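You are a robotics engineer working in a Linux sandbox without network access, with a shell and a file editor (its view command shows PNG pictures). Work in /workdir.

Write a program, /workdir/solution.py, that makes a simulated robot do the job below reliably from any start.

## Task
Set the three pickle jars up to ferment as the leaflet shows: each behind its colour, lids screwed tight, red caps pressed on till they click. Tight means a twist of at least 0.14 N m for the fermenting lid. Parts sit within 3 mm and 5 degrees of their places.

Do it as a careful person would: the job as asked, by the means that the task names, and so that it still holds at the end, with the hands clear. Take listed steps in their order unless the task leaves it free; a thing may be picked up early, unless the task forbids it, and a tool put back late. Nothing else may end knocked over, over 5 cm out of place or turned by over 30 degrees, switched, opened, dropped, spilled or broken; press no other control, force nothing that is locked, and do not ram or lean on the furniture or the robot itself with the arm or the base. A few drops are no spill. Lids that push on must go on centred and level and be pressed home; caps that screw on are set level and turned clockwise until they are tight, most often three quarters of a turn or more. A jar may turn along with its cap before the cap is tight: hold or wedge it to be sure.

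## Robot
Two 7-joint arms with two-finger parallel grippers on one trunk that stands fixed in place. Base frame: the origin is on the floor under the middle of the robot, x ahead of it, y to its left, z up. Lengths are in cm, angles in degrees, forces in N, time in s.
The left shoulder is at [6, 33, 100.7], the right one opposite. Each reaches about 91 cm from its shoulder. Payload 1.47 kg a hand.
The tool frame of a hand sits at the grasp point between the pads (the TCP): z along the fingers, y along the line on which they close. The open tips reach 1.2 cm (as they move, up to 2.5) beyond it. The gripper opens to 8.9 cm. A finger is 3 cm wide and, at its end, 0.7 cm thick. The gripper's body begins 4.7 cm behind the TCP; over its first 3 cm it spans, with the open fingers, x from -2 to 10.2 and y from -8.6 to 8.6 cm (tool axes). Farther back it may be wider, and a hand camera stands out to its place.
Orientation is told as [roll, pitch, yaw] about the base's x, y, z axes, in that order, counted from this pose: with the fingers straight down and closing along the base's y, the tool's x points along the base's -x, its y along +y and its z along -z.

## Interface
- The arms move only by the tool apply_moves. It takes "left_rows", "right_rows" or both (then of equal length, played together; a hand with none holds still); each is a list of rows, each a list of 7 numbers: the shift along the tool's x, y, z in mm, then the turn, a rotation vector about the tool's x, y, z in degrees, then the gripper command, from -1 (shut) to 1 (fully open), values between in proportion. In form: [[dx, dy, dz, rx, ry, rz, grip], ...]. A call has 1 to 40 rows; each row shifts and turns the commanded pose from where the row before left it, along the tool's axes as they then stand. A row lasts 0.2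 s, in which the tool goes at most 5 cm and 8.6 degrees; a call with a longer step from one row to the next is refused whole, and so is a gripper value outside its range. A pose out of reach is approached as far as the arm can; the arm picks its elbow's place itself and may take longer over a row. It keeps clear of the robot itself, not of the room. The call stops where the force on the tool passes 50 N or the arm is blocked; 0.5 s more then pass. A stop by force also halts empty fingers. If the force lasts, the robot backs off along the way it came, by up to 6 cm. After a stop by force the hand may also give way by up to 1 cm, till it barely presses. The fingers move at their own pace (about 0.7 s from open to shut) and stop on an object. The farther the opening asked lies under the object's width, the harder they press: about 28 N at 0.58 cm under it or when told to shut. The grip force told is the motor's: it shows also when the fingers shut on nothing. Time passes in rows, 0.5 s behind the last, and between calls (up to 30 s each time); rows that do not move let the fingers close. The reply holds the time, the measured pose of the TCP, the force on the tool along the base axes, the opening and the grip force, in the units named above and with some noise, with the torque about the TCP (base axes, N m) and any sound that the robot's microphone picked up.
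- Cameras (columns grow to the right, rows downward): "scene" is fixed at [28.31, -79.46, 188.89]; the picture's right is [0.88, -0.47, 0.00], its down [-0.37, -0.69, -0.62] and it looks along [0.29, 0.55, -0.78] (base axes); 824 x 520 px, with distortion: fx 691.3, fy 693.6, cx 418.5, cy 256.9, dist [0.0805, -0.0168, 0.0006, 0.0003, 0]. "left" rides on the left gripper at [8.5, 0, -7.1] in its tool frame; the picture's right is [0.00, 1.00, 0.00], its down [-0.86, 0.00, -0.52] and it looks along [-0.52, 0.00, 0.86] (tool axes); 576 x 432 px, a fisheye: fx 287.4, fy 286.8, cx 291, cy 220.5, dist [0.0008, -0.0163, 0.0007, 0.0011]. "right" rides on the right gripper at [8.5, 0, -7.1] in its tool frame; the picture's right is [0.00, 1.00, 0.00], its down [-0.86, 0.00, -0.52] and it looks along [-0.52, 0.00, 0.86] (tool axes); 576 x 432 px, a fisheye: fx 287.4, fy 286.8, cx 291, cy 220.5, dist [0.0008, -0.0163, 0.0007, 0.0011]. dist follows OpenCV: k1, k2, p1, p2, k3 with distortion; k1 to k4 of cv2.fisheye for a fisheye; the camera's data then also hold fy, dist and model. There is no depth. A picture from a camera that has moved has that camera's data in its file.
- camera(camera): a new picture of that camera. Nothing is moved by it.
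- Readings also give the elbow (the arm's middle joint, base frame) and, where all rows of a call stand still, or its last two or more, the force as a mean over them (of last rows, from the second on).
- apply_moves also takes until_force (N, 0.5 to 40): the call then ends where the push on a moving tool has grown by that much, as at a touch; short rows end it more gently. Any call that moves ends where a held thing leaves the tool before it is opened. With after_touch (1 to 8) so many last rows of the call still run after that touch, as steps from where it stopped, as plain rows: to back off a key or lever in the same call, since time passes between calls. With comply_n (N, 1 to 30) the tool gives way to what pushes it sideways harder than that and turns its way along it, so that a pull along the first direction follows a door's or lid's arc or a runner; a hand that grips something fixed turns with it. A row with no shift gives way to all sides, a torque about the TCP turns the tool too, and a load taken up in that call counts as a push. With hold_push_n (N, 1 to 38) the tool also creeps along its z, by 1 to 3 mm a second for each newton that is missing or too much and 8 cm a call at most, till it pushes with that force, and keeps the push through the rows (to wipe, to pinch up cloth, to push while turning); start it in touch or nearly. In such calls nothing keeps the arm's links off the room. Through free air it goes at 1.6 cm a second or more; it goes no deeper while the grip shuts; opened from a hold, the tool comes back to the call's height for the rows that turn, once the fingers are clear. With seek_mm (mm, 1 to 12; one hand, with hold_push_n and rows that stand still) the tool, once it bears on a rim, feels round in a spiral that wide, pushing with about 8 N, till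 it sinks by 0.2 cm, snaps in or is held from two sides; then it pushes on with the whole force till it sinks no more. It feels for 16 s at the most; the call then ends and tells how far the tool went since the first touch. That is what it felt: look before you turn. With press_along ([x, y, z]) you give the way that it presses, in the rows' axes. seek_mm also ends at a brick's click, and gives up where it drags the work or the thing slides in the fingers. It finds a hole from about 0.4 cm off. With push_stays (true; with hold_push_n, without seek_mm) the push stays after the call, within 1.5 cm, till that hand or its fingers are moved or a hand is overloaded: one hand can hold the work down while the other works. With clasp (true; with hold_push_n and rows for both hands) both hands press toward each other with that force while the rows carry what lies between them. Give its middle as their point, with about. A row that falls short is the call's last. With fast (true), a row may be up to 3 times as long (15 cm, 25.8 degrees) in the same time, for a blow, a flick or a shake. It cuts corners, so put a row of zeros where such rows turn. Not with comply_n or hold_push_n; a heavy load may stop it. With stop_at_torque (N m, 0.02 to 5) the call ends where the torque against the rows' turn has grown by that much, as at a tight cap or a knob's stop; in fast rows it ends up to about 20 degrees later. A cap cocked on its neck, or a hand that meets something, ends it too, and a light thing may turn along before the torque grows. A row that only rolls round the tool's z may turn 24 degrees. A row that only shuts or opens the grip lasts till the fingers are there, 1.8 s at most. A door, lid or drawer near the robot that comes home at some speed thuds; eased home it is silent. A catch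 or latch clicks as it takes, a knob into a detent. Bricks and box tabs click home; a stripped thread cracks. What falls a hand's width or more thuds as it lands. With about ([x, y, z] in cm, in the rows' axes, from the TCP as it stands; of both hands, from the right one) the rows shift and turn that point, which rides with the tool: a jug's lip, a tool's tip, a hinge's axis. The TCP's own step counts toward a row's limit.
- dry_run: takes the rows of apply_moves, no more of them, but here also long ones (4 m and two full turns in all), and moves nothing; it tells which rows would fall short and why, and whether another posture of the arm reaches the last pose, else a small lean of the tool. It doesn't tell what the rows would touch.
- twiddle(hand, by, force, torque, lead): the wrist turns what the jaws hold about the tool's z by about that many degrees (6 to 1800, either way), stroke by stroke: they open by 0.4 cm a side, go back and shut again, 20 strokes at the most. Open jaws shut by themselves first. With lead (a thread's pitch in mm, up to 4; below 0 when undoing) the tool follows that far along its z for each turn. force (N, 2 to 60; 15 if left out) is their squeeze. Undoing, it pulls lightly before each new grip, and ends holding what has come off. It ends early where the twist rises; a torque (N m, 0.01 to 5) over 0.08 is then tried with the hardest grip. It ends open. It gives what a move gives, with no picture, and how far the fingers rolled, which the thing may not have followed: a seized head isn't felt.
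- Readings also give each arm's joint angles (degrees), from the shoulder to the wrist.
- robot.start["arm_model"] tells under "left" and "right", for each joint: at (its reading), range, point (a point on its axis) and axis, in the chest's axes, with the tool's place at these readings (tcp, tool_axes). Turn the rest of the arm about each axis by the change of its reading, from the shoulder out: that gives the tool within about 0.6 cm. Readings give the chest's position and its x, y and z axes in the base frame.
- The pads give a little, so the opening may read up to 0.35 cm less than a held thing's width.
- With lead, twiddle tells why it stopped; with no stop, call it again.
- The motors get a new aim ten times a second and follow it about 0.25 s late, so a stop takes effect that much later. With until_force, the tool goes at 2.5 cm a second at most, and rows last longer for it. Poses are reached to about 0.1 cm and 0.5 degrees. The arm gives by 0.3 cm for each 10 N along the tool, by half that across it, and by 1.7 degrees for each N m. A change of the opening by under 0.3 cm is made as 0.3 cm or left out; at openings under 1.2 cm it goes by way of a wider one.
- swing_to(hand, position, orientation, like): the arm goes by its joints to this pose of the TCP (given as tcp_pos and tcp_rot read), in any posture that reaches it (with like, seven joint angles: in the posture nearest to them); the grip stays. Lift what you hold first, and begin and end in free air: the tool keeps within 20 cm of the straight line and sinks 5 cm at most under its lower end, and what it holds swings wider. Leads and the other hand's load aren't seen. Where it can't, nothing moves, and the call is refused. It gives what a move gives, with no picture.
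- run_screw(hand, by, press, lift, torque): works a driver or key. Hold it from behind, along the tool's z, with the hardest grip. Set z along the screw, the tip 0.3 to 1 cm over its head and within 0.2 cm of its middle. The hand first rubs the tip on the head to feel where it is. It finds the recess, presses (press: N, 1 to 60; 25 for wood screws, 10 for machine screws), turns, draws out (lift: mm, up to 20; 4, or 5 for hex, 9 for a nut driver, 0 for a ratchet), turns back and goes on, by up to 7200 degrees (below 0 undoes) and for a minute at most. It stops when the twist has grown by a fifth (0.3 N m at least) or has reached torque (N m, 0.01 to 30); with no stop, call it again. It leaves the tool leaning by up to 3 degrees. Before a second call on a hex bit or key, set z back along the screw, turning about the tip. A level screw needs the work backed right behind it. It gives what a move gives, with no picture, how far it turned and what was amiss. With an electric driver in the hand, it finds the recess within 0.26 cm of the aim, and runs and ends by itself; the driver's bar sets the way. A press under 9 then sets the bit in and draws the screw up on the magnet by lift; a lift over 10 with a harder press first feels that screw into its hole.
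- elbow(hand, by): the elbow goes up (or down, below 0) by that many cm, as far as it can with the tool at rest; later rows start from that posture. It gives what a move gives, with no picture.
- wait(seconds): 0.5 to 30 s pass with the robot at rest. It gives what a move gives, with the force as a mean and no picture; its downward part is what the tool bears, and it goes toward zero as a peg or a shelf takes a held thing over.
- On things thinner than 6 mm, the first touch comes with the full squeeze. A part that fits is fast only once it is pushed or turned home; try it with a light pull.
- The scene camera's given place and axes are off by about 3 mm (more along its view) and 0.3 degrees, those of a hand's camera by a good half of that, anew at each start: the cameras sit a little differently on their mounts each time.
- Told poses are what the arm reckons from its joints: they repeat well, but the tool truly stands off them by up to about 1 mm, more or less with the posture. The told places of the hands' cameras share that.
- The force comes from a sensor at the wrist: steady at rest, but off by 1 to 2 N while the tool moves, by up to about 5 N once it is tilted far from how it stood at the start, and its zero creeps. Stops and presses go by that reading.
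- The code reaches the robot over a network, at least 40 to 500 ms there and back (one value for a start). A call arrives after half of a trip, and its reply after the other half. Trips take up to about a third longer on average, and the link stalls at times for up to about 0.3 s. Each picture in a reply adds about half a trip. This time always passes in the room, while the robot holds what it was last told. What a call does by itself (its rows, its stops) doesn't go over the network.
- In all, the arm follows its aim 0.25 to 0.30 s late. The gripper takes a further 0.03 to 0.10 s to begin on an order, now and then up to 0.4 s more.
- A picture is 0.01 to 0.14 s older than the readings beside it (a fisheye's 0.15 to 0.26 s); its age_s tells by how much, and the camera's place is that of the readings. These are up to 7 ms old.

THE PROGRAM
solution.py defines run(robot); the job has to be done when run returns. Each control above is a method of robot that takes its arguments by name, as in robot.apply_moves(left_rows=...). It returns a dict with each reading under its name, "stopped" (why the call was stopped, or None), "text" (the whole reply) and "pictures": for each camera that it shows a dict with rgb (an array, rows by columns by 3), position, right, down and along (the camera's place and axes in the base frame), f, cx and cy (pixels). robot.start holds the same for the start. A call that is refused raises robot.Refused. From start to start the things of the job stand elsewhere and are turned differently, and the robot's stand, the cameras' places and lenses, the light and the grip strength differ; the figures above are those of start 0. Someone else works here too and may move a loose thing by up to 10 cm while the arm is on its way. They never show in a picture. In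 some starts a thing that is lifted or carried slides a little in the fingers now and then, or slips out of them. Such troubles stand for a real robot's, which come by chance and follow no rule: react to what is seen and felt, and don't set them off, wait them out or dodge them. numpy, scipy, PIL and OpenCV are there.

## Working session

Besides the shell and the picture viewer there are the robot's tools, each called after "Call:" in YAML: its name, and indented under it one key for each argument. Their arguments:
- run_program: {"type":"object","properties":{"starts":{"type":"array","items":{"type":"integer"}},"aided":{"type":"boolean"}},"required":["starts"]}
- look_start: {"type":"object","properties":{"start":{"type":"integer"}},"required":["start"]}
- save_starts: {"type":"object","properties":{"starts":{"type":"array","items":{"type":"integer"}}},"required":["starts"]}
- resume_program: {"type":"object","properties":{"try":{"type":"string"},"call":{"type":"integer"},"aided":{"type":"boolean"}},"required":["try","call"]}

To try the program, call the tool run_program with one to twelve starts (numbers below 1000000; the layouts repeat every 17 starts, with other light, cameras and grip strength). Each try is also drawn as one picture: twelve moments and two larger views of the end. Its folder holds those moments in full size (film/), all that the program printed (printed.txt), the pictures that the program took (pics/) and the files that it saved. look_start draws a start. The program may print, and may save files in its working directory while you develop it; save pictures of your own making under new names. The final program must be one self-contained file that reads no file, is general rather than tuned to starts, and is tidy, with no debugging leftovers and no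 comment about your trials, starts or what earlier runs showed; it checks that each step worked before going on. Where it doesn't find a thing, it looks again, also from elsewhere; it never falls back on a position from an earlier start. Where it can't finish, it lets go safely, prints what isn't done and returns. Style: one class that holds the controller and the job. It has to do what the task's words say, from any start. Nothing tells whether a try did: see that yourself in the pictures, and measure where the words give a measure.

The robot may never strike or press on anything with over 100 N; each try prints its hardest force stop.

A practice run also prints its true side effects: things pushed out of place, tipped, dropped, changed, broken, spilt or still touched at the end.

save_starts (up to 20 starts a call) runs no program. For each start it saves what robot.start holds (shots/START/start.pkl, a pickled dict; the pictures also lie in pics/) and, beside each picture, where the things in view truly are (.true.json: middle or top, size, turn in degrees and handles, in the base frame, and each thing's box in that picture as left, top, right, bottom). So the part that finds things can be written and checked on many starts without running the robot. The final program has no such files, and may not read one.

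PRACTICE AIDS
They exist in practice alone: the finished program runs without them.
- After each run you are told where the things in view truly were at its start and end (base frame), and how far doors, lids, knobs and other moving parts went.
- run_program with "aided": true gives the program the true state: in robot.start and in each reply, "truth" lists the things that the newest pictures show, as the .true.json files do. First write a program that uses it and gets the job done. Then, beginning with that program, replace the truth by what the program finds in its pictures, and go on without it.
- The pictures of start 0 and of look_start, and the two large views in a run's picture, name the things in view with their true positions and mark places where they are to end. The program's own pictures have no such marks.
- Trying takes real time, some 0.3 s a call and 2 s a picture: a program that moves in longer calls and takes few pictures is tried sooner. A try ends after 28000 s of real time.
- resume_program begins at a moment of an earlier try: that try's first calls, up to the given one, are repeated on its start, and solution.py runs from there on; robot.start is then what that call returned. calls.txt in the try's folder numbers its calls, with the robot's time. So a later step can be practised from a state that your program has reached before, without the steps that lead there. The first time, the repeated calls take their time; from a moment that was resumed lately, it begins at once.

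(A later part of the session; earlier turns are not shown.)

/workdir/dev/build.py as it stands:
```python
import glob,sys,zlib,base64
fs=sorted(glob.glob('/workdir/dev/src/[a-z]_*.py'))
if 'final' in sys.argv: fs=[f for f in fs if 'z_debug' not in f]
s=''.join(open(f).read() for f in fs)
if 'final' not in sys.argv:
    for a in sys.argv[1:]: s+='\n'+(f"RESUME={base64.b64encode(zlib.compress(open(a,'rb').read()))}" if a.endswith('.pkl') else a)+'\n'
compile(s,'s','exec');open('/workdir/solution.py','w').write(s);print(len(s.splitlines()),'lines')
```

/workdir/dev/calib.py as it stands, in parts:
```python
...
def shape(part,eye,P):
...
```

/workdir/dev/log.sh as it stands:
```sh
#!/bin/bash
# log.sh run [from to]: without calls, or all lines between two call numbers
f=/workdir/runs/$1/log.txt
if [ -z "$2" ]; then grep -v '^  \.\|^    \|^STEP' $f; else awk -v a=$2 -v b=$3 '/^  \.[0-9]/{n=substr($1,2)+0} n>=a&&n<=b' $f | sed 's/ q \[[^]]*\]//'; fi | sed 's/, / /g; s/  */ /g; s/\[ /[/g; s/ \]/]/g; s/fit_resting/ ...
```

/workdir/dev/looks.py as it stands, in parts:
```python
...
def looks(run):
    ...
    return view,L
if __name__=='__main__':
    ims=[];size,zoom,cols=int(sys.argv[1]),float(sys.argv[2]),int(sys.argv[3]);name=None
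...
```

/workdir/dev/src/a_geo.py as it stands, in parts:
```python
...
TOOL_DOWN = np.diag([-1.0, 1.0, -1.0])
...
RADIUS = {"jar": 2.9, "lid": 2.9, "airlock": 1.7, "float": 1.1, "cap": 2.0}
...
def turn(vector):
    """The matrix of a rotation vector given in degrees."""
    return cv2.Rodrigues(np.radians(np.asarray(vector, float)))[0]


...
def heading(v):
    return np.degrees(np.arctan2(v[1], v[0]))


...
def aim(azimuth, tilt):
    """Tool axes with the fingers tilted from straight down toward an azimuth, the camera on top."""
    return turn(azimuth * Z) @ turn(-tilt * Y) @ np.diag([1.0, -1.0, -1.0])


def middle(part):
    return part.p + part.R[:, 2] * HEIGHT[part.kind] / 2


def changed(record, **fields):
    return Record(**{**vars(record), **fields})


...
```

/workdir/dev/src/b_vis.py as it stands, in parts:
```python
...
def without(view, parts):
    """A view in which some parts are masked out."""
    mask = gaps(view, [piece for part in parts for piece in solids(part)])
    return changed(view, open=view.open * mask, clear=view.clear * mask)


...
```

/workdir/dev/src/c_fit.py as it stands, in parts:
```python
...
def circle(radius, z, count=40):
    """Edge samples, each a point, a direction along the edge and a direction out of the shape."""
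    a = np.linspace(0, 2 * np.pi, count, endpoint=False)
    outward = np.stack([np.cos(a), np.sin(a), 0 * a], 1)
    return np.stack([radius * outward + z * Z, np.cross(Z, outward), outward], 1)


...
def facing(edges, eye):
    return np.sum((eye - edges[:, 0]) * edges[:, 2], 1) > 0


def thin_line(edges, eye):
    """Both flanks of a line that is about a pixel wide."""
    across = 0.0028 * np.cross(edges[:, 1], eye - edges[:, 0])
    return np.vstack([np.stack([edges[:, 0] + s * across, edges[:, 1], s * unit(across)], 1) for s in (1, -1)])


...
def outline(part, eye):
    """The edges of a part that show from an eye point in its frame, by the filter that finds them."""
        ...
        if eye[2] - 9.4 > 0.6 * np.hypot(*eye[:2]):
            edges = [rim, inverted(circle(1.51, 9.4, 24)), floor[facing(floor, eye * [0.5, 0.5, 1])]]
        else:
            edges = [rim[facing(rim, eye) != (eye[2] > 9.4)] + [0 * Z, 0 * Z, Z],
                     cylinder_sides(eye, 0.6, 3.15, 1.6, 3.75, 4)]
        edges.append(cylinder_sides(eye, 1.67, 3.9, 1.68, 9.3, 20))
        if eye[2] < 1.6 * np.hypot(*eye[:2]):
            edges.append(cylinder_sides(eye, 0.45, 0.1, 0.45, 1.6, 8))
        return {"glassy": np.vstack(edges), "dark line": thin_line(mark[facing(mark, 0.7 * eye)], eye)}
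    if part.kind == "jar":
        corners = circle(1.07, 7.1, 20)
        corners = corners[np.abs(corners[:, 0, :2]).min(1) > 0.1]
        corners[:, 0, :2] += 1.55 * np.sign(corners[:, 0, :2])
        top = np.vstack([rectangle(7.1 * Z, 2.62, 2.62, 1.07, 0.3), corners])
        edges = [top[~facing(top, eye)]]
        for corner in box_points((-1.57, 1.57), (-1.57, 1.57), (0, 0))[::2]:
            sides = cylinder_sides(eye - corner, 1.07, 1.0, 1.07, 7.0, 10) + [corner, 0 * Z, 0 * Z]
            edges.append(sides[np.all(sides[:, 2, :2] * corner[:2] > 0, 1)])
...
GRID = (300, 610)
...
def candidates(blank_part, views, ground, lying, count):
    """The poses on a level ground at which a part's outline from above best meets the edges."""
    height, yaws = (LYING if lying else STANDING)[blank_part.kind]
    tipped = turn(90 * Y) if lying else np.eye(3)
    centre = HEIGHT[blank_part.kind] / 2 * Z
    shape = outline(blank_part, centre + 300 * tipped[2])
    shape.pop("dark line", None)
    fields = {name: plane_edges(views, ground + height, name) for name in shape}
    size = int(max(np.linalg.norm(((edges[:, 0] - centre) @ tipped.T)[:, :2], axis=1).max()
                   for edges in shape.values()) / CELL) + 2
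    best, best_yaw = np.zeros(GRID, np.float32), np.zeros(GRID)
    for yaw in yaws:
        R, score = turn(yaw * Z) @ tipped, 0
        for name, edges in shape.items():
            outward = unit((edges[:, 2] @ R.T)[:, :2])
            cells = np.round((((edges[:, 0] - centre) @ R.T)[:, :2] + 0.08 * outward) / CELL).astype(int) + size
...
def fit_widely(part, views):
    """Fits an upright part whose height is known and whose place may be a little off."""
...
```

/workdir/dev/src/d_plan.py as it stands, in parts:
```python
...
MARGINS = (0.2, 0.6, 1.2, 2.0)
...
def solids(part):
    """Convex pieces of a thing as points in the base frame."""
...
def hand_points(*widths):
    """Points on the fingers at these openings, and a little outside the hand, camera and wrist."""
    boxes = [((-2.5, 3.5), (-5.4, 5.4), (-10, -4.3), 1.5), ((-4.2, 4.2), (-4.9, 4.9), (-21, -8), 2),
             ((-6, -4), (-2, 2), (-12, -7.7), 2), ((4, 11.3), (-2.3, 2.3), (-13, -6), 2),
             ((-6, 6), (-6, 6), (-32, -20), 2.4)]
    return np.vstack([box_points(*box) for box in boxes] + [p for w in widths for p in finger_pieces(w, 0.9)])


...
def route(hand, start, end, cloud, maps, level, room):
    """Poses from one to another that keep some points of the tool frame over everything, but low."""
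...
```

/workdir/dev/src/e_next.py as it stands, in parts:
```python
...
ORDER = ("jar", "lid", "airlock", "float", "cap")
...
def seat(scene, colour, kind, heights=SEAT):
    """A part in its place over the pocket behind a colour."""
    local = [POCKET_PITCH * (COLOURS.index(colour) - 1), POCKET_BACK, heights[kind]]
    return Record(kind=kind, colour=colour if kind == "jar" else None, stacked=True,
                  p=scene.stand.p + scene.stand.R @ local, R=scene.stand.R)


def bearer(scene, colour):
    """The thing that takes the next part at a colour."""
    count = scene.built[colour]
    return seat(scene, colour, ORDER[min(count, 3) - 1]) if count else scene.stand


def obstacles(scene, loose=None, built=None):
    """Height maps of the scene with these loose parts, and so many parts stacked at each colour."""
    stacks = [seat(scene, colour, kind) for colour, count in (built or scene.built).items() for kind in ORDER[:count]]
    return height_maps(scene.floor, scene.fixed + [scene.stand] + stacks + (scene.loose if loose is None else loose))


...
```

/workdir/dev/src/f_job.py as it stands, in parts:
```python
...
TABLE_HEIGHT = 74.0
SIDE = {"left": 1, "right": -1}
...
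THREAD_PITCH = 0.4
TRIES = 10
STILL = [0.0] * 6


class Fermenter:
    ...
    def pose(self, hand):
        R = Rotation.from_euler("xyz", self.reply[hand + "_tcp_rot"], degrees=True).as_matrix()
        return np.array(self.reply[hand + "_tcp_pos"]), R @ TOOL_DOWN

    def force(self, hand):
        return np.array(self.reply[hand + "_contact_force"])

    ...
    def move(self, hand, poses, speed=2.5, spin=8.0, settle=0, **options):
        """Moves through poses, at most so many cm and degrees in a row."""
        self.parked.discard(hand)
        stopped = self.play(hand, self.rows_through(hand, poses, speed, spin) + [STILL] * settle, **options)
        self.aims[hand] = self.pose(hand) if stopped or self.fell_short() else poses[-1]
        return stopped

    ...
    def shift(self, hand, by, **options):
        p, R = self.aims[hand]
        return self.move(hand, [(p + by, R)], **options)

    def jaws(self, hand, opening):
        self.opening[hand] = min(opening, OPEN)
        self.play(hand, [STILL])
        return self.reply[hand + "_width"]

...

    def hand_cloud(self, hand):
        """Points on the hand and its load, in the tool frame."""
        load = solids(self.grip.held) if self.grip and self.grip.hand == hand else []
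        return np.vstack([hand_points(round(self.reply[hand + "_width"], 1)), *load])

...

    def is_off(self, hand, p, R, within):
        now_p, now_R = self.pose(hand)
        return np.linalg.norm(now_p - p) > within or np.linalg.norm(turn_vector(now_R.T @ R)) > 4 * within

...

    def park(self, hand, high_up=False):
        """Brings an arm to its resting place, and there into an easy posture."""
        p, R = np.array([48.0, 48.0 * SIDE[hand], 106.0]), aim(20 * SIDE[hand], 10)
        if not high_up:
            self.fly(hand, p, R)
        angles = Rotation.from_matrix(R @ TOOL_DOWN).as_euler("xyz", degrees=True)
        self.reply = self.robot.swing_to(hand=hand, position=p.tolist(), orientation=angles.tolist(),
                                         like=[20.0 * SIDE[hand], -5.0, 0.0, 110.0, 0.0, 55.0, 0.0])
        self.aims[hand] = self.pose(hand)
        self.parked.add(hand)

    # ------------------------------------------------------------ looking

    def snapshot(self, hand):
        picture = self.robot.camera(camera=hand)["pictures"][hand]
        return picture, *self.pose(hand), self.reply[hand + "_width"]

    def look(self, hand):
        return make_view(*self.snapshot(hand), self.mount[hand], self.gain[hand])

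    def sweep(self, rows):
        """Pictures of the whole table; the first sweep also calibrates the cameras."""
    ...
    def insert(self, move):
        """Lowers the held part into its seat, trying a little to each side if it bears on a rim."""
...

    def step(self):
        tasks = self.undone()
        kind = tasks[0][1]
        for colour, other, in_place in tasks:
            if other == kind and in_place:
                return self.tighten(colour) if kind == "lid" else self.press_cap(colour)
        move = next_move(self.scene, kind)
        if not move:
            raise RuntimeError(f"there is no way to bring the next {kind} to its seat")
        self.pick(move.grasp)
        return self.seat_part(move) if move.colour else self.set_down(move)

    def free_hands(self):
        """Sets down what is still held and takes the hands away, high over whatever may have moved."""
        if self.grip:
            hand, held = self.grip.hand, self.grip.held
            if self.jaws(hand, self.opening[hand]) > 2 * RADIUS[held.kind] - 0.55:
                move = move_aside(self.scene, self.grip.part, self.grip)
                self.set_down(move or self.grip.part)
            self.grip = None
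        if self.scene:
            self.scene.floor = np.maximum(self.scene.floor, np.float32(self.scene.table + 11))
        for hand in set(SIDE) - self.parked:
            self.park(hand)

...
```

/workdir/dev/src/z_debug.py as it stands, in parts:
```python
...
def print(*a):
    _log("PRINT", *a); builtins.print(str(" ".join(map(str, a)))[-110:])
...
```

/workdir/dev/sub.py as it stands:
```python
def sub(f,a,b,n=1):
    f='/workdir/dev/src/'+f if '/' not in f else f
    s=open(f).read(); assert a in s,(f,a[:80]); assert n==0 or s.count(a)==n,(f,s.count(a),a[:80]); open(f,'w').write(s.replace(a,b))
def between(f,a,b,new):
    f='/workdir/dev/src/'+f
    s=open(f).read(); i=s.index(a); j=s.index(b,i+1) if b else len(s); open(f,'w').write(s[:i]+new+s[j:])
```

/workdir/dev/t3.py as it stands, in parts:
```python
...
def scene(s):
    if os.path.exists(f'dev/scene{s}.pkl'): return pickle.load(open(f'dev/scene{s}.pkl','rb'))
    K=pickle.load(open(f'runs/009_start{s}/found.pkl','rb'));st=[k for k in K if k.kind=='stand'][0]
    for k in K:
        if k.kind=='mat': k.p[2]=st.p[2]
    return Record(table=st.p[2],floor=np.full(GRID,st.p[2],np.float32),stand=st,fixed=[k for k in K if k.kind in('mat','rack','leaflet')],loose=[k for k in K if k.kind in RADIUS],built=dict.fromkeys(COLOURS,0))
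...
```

View /workdir/dev/a.png

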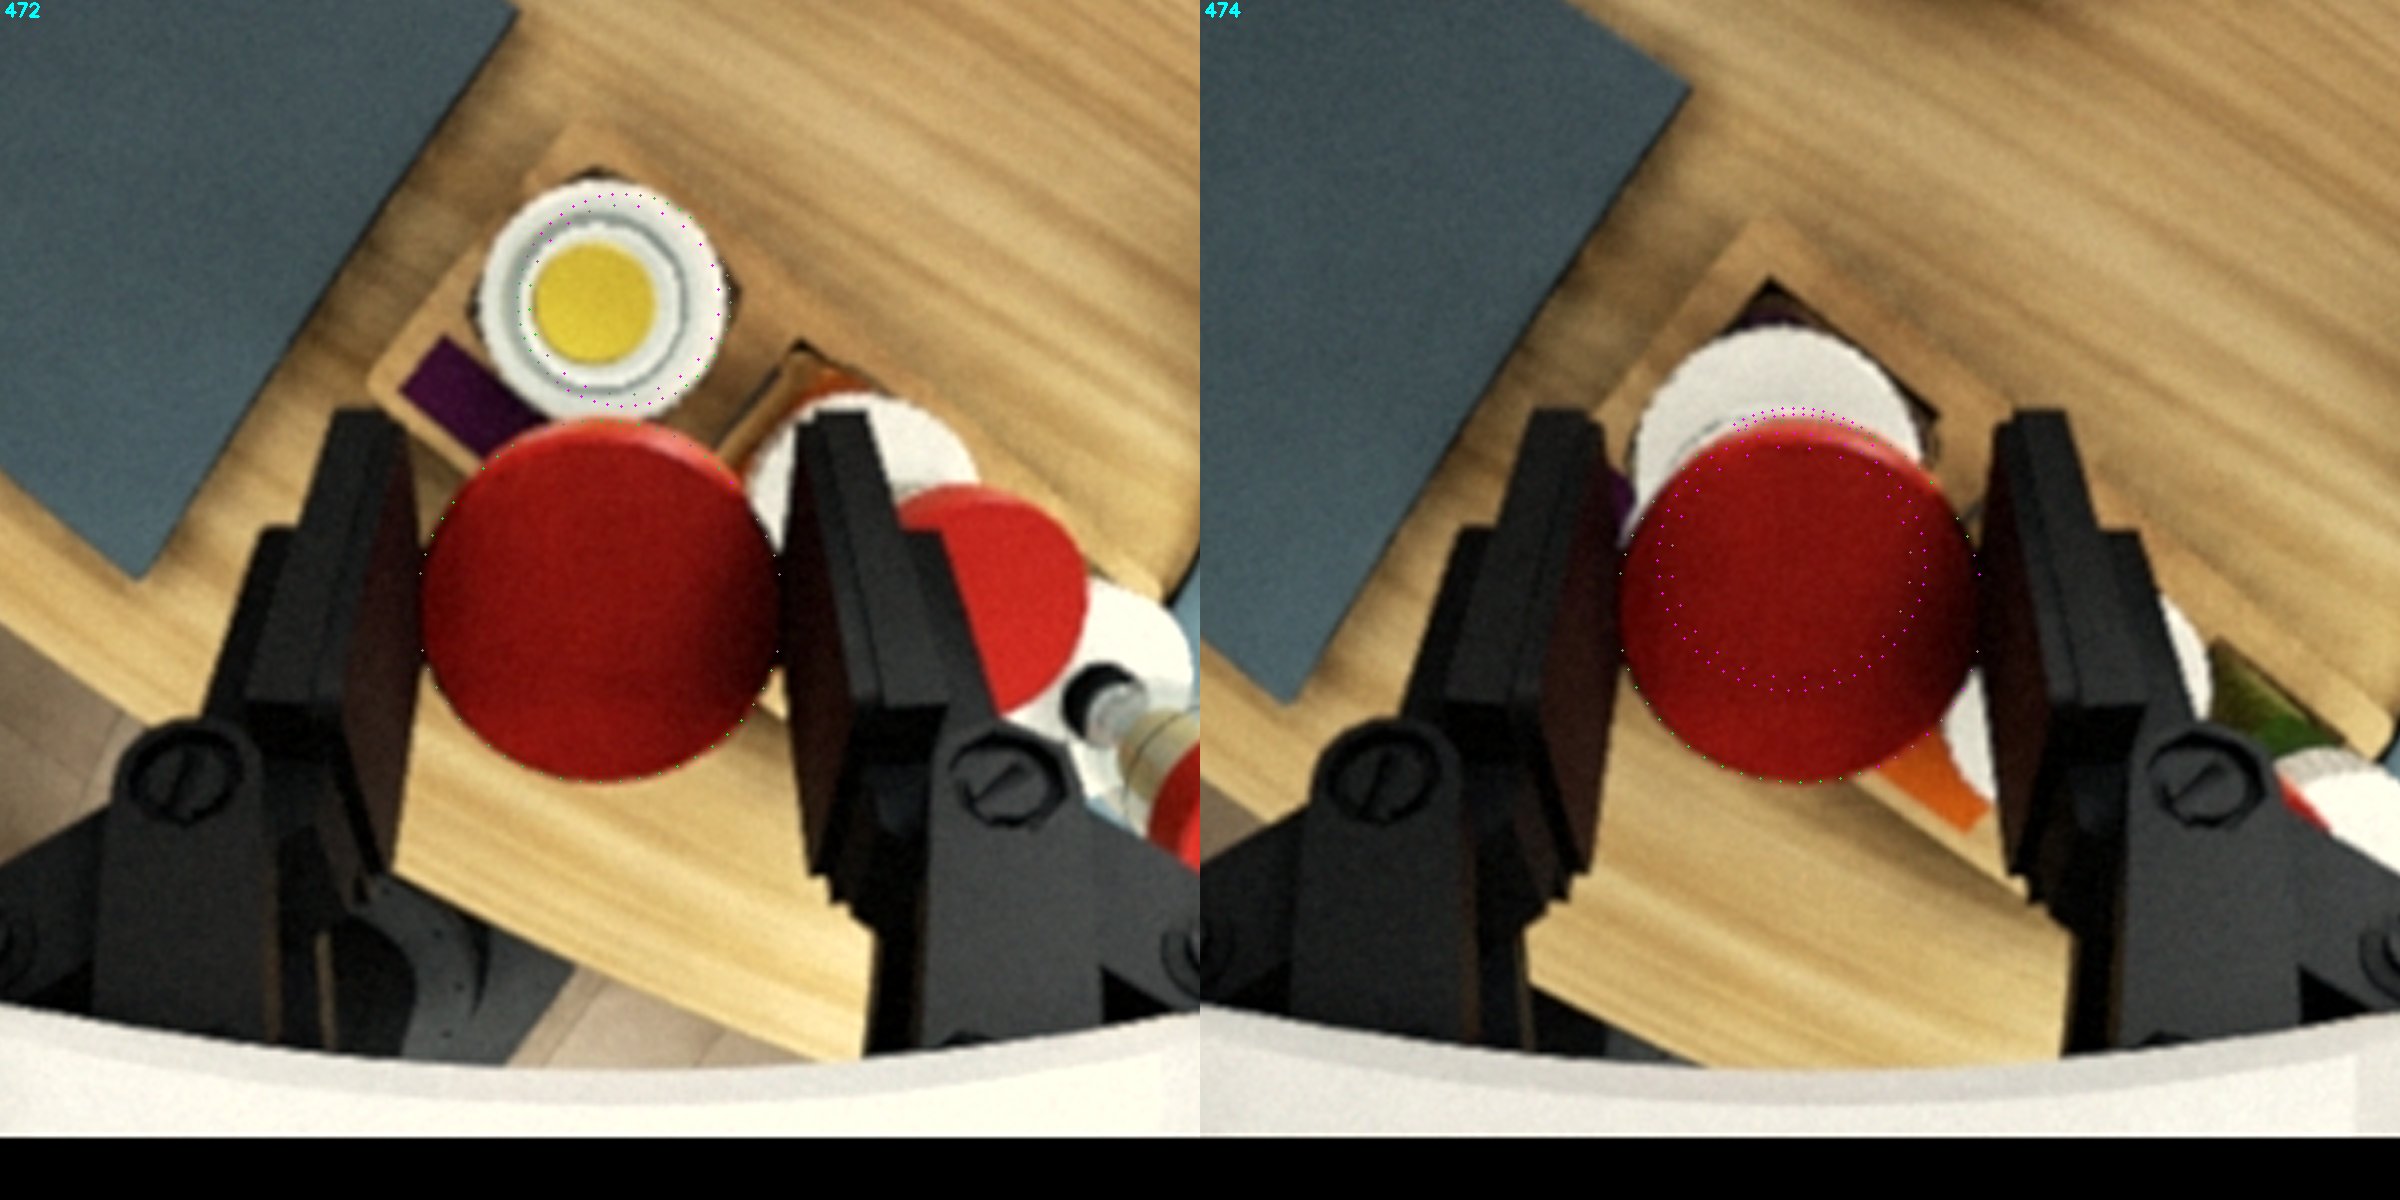

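```bash
cd /workdir && export OMP_NUM_THREADS=1 OPENBLAS_NUM_THREADS=1 && python3 - <<'E'
import sys; sys.path.insert(0,'dev')
from sub import *
sub('c_fit.py','''        return {"glassy": np.vstack(edges), "dark line": thin_line(mark[facing(mark, 0.7 * eye)], eye)}
''','''        lid = circle(2.84, 0.67, 96 if hasattr(part, "with_lid") else 0)
        return {"glassy": np.vstack(edges), "pale": lid[~facing(lid, eye)],
                "dark line": thin_line(mark[facing(mark, 0.7 * eye)], eye)}
''')
sub('c_fit.py','''    shape = outline(blank_part, centre + 300 * tipped[2])
    shape.pop("dark line", None)
''','''    shape = {name: edges for name, edges in outline(blank_part, centre + 300 * tipped[2]).items()
             if len(edges) and name != "dark line"}
''')
sub('e_next.py','''    return seat(scene, colour, ORDER[min(count, 3) - 1]) if count else scene.stand
''','''    return changed(seat(scene, colour, ORDER[min(count, 3) - 1]), with_lid=True) if count else scene.stand
''')
E
cat > dev/t8.py <<'E'
# measure_top on stacked airlocks: errors
import sys; sys.path.insert(0,'dev')
from looks import *
from multiprocessing import Pool
def one(run):
    view,L=looks(run);held={};out=[]
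    for tag,part,ns,start,truth in L:
        if tag=='held': held[ns[-1]]=part
        elif part.kind=='airlock' and hasattr(part,'stacked') and all(n in held for n in ns) and len(ns)==2:
            V=[without(view(n),[held[n]]) for n in ns]
            r=fit_widely(changed(start,with_lid=True),V)
            t=min([t for t in truth if t['name']=='airlock'],key=lambda t:np.linalg.norm(t['centre']-middle(r)))
            out.append((np.linalg.norm((middle(r)-t['centre'])[:2]),r.score,held[ns[-1]].kind,ns[0]))
    return run,out
if __name__=='__main__':
    runs=[os.path.basename(r) for a in sys.argv[1:] for r in sorted(glob.glob('runs/'+a+'*'))]
    for run,o in Pool(2).imap(one,runs): print(run,*[f"{k[0]}{n}:{e:.2f}/{s:.2f}" for e,s,k,n in o])
E
python3 dev/t8.py 014 015
```

```text
014_start0 f346:0.14/0.54 f367:0.03/0.48 f386:0.08/0.47 c406:0.07/0.56 c430:0.12/0.65 c458:0.03/0.55
014_start1
014_start11 f339:0.11/0.45 f361:0.03/0.48 f380:0.07/0.45 c398:0.04/0.53 c420:0.12/0.53 c445:0.02/0.72
014_start14 f323:0.04/0.39 f338:0.11/0.51 f465:0.04/0.36 f476:0.09/0.36 f489:0.08/0.36
014_start15 f428:0.18/0.53 f443:0.16/0.51 f462:0.21/0.50 c477:0.15/0.52 c506:0.07/0.60 c532:0.18/0.57
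014_start2 f360:0.12/0.43 f382:0.08/0.75 f406:0.09/0.49 c421:0.08/0.40 c445:0.08/0.40 c470:0.07/0.48
014_start3 f332:0.09/0.43 f355:0.11/0.47 f371:0.08/0.46 c390:0.11/0.48 c421:0.08/0.48 c451:0.08/0.50
014_start5 f367:0.10/0.56 f387:0.10/0.52 f410:0.12/0.56 c432:0.11/0.56 c460:0.06/0.58 c487:0.06/0.62
014_start6 f341:0.13/0.62 f356:0.08/0.45 f375:0.06/0.56 c395:0.04/0.42 c417:0.08/0.41 c444:0.06/0.50
014_start7 f463:0.12/0.48 f486:0.08/0.49 f504:0.10/0.64 c526:0.05/0.49 c555:0.11/0.54 c585:0.10/0.54
014_start8 f345:0.11/0.50 f367:0.06/0.45 f386:0.15/0.60 c409:0.05/0.46 c436:0.13/0.54 c464:0.10/0.52
014_start9 f340:0.04/0.42 f358:8.29/0.42
015_start1 f365:0.12/0.53 f381:0.03/0.61 f398:0.16/0.38 c417:0.11/0.51 c444:0.01/0.55 c472:0.17/0.58 c484:0.18/0.66
015_start10 f344:0.08/0.51 f363:0.12/0.45 f378:0.10/0.46 c393:0.13/0.49 c437:0.08/0.57 c465:0.06/0.58
015_start14 f322:0.08/0.47 f337:0.06/0.50 f398:0.10/0.53 c419:0.06/0.52 c444:0.06/0.55 c472:0.09/0.67 c484:0.09/0.64 c536:0.11/0.64
015_start4
015_start7 f404:0.09/0.45 f507:0.09/0.48 f522:0.10/0.65 c541:0.08/0.51 c565:0.10/0.55 c591:0.09/0.52
015_start9 f407:0.08/0.53 f426:0.10/0.71 f456:0.10/0.27 c473:0.17/0.49 c500:0.02/0.51 c544:0.08/0.52
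```

```bash
cd /workdir && cat > dev/qs.py <<'E'
import sys,re
run=sys.argv[1];a,b=int(sys.argv[2]),int(sys.argv[3]);last=None;lt=0
for l in open(f'runs/{run}/log.txt'):
    m=re.match(r'\s+\.(\d+) t(\d+) (\w\w) ([lr])(\d+).*?(\[.*?\]) (\[.*?\]).* q (\[.*?\])',l)
    if m:
        q=eval(m[8]);n=int(m[1])
        if a<=n<=b and (last is None or max(abs(x-y) for x,y in zip(q,last))>12): print(n,'dt',int(m[2])-lt,m[3],m[4]+m[5],[round(float(x)) for x in m[6][1:-1].split()],[round(x) for x in eval(m[7])],q)
        last=q;lt=int(m[2])
    elif l.startswith(('PICK','SET','LINE')) and a<=n<=b: print(l[:70].strip())
E
python3 dev/qs.py 015_start9 280 420; python3 dev/qs.py 015_start1 270 360
```

```text
PICK airlock [ 66.46 -37.52  78.79] right lean 68  cost 0.2
283 dt 10 ap l40 [51, 41, 104] [-1, 8, -178] [-48, -14, 34, 119, 9, 64, -16]
285 dt 2 sw l0 [48, 48, 106] [0, 10, -160] [1, -16, -19, 120, -6, 65, 5]
286 dt 6 ap r23 [66, -38, 88] [0, 68, -180] [27, 20, -32, 127, 167, 34, -161]
LINE_UP orange
292 dt 6 ap r24 [68, 7, 97] [1, 68, -150] [72, 41, -44, 90, 155, 10, -129]
PICK airlock [ 81.3  -10.22  78.64] right lean 68  cost 0.2
309 dt 7 ap r21 [81, -10, 88] [0, 68, -165] [50, 58, -43, 78, 159, 16, -123]
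LINE_UP purple
315 dt 7 ap r25 [67, 16, 96] [0, 68, 180] [91, 91, -89, 78, 60, 25, 33]
PICK airlock [ 83.42 -34.24  78.8 ] right lean 68  cost 0.2
330 dt 7 ap r27 [83, -34, 88] [0, 68, -180] [1, 52, -4, 96, -4, -36, 5]
LINE_UP green
338 dt 9 ap r36 [68, -1, 97] [0, 68, -150] [21, 30, 6, 118, -3, -35, -1]
PICK float [52.49  5.42 75.8 ] left lean 12  cost 0.0
355 dt 8 ap r27 [48, -48, 106] [0, 10, 160] [-119, 40, 120, 116, -39, 78, 31]
356 dt 3 sw r0 [48, -48, 106] [0, 10, 160] [-20, -14, 0, 120, 0, 65, 0]
357 dt 9 ap l40 [52, 5, 82] [0, 12, 150] [26, 19, 5, 124, -3, 26, 3]
361 dt 10 ap l40 [48, 48, 106] [0, 10, -160] [-1, -15, -17, 120, -5, 65, 4]
364 dt 6 ap l23 [63, 9, 104] [0, 25, 158] [19, 8, 4, 104, -1, 43, 1]
368 dt 7 ap l23 [48, 48, 106] [0, 10, -160] [1, -15, -18, 119, -6, 65, 5]
370 dt 5 ap r18 [76, -40, 100] [0, 20, -180] [-10, 32, 6, 73, -1, 55, -6]
373 dt 4 ap r13 [76, -22, 100] [0, 20, -180] [6, 34, 6, 71, -8, 56, 13]
375 dt 5 ap r13 [73, -4, 100] [0, 20, -180] [23, 42, 5, 58, -13, 63, 30]
377 dt 4 ap r14 [53, -4, 100] [0, 25, -180] [29, 1, 6, 117, -22, 43, 49]
379 dt 5 ap r13 [53, -22, 100] [0, 25, -180] [21, -14, -6, 135, -13, 35, 24]
381 dt 4 ap r13 [53, -40, 100] [0, 25, -180] [16, -17, -25, 137, -6, 34, -6]
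383 dt 4 ap r13 [48, -48, 106] [0, 10, 160] [8, -16, -25, 120, -8, 66, 7]
384 dt 2 sw r0 [48, -48, 106] [0, 10, 160] [-19, -15, 0, 120, 0, 65, 1]
385 dt 5 ap l17 [76, 50, 100] [0, 20, -180] [-6, 39, -14, 64, 16, 60, -22]
387 dt 4 ap l13 [76, 32, 100] [0, 20, -180] [12, 33, -16, 74, 11, 55, -5]
389 dt 4 ap l13 [76, 14, 100] [0, 20, -180] [25, 40, -15, 61, 5, 60, 14]
391 dt 5 ap l15 [53, 14, 100] [0, 25, 180] [40, -8, -15, 128, -20, 39, 38]
393 dt 4 ap l13 [53, 32, 100] [0, 25, -180] [35, -19, -32, 137, -19, 36, 15]
395 dt 5 ap l13 [53, 50, 100] [0, 25, -180] [36, -18, -56, 131, -10, 36, -14]
PICK float [ 68.09 -23.36  76.91] right lean 24  cost 0.8
397 dt 19 ap l11 [48, 48, 106] [0, 10, -160] [27, -19, -40, 119, -15, 67, 12]
398 dt 1 sw l0 [48, 48, 106] [0, 10, -160] [2, -15, -19, 119, -6, 65, 5]
399 dt 8 ap r32 [68, -23, 83] [0, 24, -165] [0, 28, 9, 114, -3, 15, -5]
LINE_UP green
406 dt 6 ap r23 [65, -3, 101] [0, 24, -150] [14, 20, 16, 93, -6, 44, 1]
PICK float [58.77 -2.21 75.85] right lean 34  cost 4.6
419 dt 5 ap r16 [58, -2, 82] [0, 34, -165] [44, 27, -18, 121, -44, 0, 59]
PICK airlock [ 86.62 -21.16  75.68] right lean 126  cost 13.2
272 dt 9 ap l21 [48, 48, 106] [0, 10, -160] [-78, -24, 49, 119, 22, 68, -17]
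273 dt 2 sw l0 [48, 48, 106] [0, 10, -160] [2, -16, -19, 120, -6, 65, 5]
274 dt 9 ap r40 [85, -24, 83] [-18, 33, 136] [12, 56, -6, 68, -23, 23, 68]
SET_DOWN [55.65 12.07 75.72]
282 dt 6 ap r25 [58, 7, 82] [-20, 35, 108] [66, 49, -24, 82, -26, 54, 131]
PICK airlock [58.06  8.09 75.72] left lean 82  cost 1.1
288 dt 10 ap r40 [50, -38, 101] [1, 15, 156] [44, -23, -42, 130, -28, 58, 39]
289 dt 3 ap r12 [48, -48, 106] [0, 10, 160] [44, -26, -53, 118, -24, 69, 19]
291 dt 2 sw r0 [48, -48, 106] [0, 10, 160] [-19, -14, 0, 120, 0, 65, 1]
292 dt 9 ap l40 [59, 6, 82] [0, -8, 120] [24, 40, 6, 85, -9, 62, -27]
LINE_UP purple
299 dt 6 ap l28 [69, 26, 96] [0, 82, -180] [22, 14, -14, 126, -168, 41, 175]
PICK airlock [ 70.76 -13.89  76.71] right lean 62  cost 14.7
316 dt 8 ap l18 [48, 48, 106] [0, 10, -160] [-152, -32, 102, 83, -143, -82, 152]
317 dt 5 sw l0 [48, 48, 106] [0, 10, -160] [1, -15, -18, 119, -6, 65, 5]
318 dt 8 ap r37 [66, -15, 83] [-18, 26, 176] [2, 28, 16, 118, 17, 5, -3]
SET_DOWN [60.35 18.07 75.72]
325 dt 5 ap r20 [56, 9, 82] [-18, 27, -128] [3, 43, 37, 102, 6, 24, -32]
PICK airlock [57.99 13.99 75.72] left lean 72  cost 2.0
331 dt 10 ap r40 [50, -35, 101] [-4, 8, 180] [-29, -14, 22, 126, 12, 60, -13]
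334 dt 1 sw r0 [48, -48, 106] [0, 10, 160] [-20, -15, 0, 120, 0, 65, 0]
335 dt 9 ap l37 [56, 11, 82] [0, -18, 60] [26, 26, 4, 109, -27, 48, -72]
LINE_UP green
342 dt 9 ap l39 [69, 9, 99] [0, 72, 179] [51, 20, -30, 109, -128, 22, 147]
PICK float [ 53.29 -17.18  75.89] left lean 12  cost 0.0
357 dt 8 ap l29 [53, -17, 82] [0, 12, 135] [33, 45, 18, 82, -18, 44, 12]
```

```bash
cd /workdir && python3 - <<'E'
import sys; sys.path.insert(0,'dev')
from sub import *
between('f_job.py','    def park(self','    # ------------------------------------------------------------ looking','''    def park(self, hand, high_up=False):
        """Brings an arm to its resting place, and there into an easy posture; a load keeps its tilt."""
        p, R = np.array([48.0, 48.0 * SIDE[hand], 106.0]), aim(20 * SIDE[hand], 10)
        if self.is_loaded(hand):
            now = self.aims[hand][1]
            R = turn((heading(R[:, 1]) - heading(now[:, 1])) * Z) @ now
        if not high_up:
            self.fly(hand, p, R, within=6.0)
        angles = Rotation.from_matrix(R @ TOOL_DOWN).as_euler("xyz", degrees=True)
        self.reply = self.robot.swing_to(hand=hand, position=p.tolist(), orientation=angles.tolist(), like=EASY_POSTURE)
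        self.aims[hand] = self.pose(hand)
        self.parked.add(hand)

    def unwind(self):
        """Parks an arm whose shoulder or forearm has wound itself up."""
        for hand in set(SIDE) - self.parked:
            joints = np.abs(self.reply[hand + "_joint angles"])
            if joints[2] > 40 or joints[4] > 90:
                self.park(hand)

''')
between('f_job.py','    def hand_cloud(self','    def is_off(self','''    def is_loaded(self, hand):
        return self.grip is not None and self.grip.hand == hand

    def hand_cloud(self, hand):
        """Points on the hand and its load, in the tool frame."""
        load = solids(self.grip.held) if self.is_loaded(hand) else []
        return np.vstack([hand_points(round(self.reply[hand + "_width"], 1)), *load])

    def fly(self, hand, p, R, within=0.5):
        maps = obstacles(self.scene) if self.scene else np.full((*GRID, len(MARGINS)), TABLE_HEIGHT + 15)
        margin = (2, 0.9) if self.is_loaded(hand) else (3, 1.4)
        poses = route(hand, self.aims[hand], (p, R), self.hand_cloud(hand), maps, *margin)
        stopped = self.move(hand, poses[:1] + poses[::2] + poses[-2:], settle=1)
        if stopped:
            raise RuntimeError(f"the {hand} hand was stopped on its way: {stopped}")
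        if np.linalg.norm(self.force(hand)) > 10:
            self.shift(hand, 3 * Z)
            raise RuntimeError(f"the {hand} hand touched something on its way")
        if self.is_off(hand, p, R, 0.4 * within):
            self.aims[hand] = self.pose(hand)
            if self.move(hand, [(p, R)], speed=1.0, settle=1) or self.is_off(hand, p, R, within):
                raise RuntimeError(f"the {hand} hand fell short of its goal")

''')
sub('f_job.py','''TRIES = 10
''','''TRIES = 10
EASY_POSTURE = [-20.0, -10.0, 0.0, 115.0, 0.0, 55.0, 0.0]
''')
sub('f_job.py','''    def step(self):
        tasks''','''    def step(self):
        self.unwind()
        tasks''')
sub('f_job.py','''            if self.jaws(hand, self.opening[hand]) > 2 * RADIUS[held.kind] - 0.55:
''','''            if self.jaws(hand, self.opening[hand]) > 2 * RADIUS[held.kind] - 0.55:
                self.unwind()
''')
E
W=200 dev/log.sh 015_start14 | grep -B12 -A14 "lower 2.24" | cut -c1-200 | head -50
```

```text
 fw #268 lid [70.22 1.09 84.94] sc .82 ERR [.02 .09 -.06] tyaw -158.0 moved [-.06 .01 -.]
 lower .41 foot [70.18 1.08 84.5]
PRESS ('right' 8)
 fw #281 airlock [70.21 1.09 89.19] sc .35 ERR [.01 -.01 -.01] tyaw 71.0 moved [-.08 . -.]
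PICK airlock [64.64 -18.24 76.62] right lean 102 cost 6.7
 fr #284 airlock [64.49 -18.25 76.68] sc .75 tilt 90.0 ERR [-.01 .05 -.02] ttilt 90 tyaw -2.0 moved [-.15 -.01 .06]
 fr #286 airlock [64.49 -18.22 76.74] sc .78 tilt 90.0 ERR [-.01 .08 .04] ttilt 90 tyaw -2.0 moved [-.01 .04 .06]
LINE_UP green
 fh #290 airlock [65.51 -6.44 93.44] sc .43 tilt .2 ERR [-.09 -.14 .04] tyaw -2.0 slid [. . .] .0
 fw #290 lid [68.89 -6.96 84.95] sc .52 ERR [-.01 .04 -.05] tyaw 55.0 moved [-.1 .06 -.]
 fh #292 airlock [68.78 -6.96 91.92] sc .43 tilt .2 ERR [-.12 -.06 .02] tyaw -2.0 slid [. . .] .0
 fw #292 lid [68.89 -6.96 84.95] sc .52 ERR [-.01 .04 -.05] tyaw 55.0 moved [-.1 .06 -.]
 lower 2.24 foot [68.85 -6.98 86.34]
 lower 2.24 foot [68.85 -6.97 86.34]
LINE_UP green
 fh #302 airlock [65.59 -6.52 93.46] sc .43 tilt .4 ERR [-.11 -.12 .06] tyaw -2.0 slid [. . .] .0
 fw #302 lid [68.89 -6.97 84.95] sc .52 ERR [-.01 .03 -.05] tyaw 55.0 moved [-.1 .05 .]
 fh #304 airlock [68.91 -6.98 91.91] sc .43 tilt .4 ERR [-.09 -.08 .01] tyaw -2.0 slid [. . .] .0
 fw #304 lid [68.89 -6.97 84.95] sc .52 ERR [-.01 .03 -.05] tyaw 55.0 moved [-.1 .05 .]
 lower 1.82 foot [68.89 -7.04 85.92]
 lower .72 foot [68.91 -6.95 84.81]
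PRESS ('right' 8)
 fw #314 airlock [68.93 -6.97 89.19] sc .50 ERR [.03 .03 -.01] tyaw .0 moved [-.05 .04 -.01]
PICK float [68.63 -26.93 76.82] right lean 12 cost .0
 fr #317 float [68.57 -26.99 76.82] sc .83 ERR [.07 .01 .02] tyaw -90.0 moved [-.06 -.06 -.]
 fr #319 float [68.56 -26.98 76.83] sc .80 ERR [.06 .02 .03] tyaw -90.0 moved [-.01 .01 .01]
LINE_UP green
 fh #322 float [65.64 -7.93 98.16] sc .62 tilt .3 ERR [.14 -.03 .06] tyaw -75.0 slid [. . .] .0
```

```bash
cd /workdir && python3 dev/build.py TRIES=5 STATES=1
```

```text
1658 lines
```

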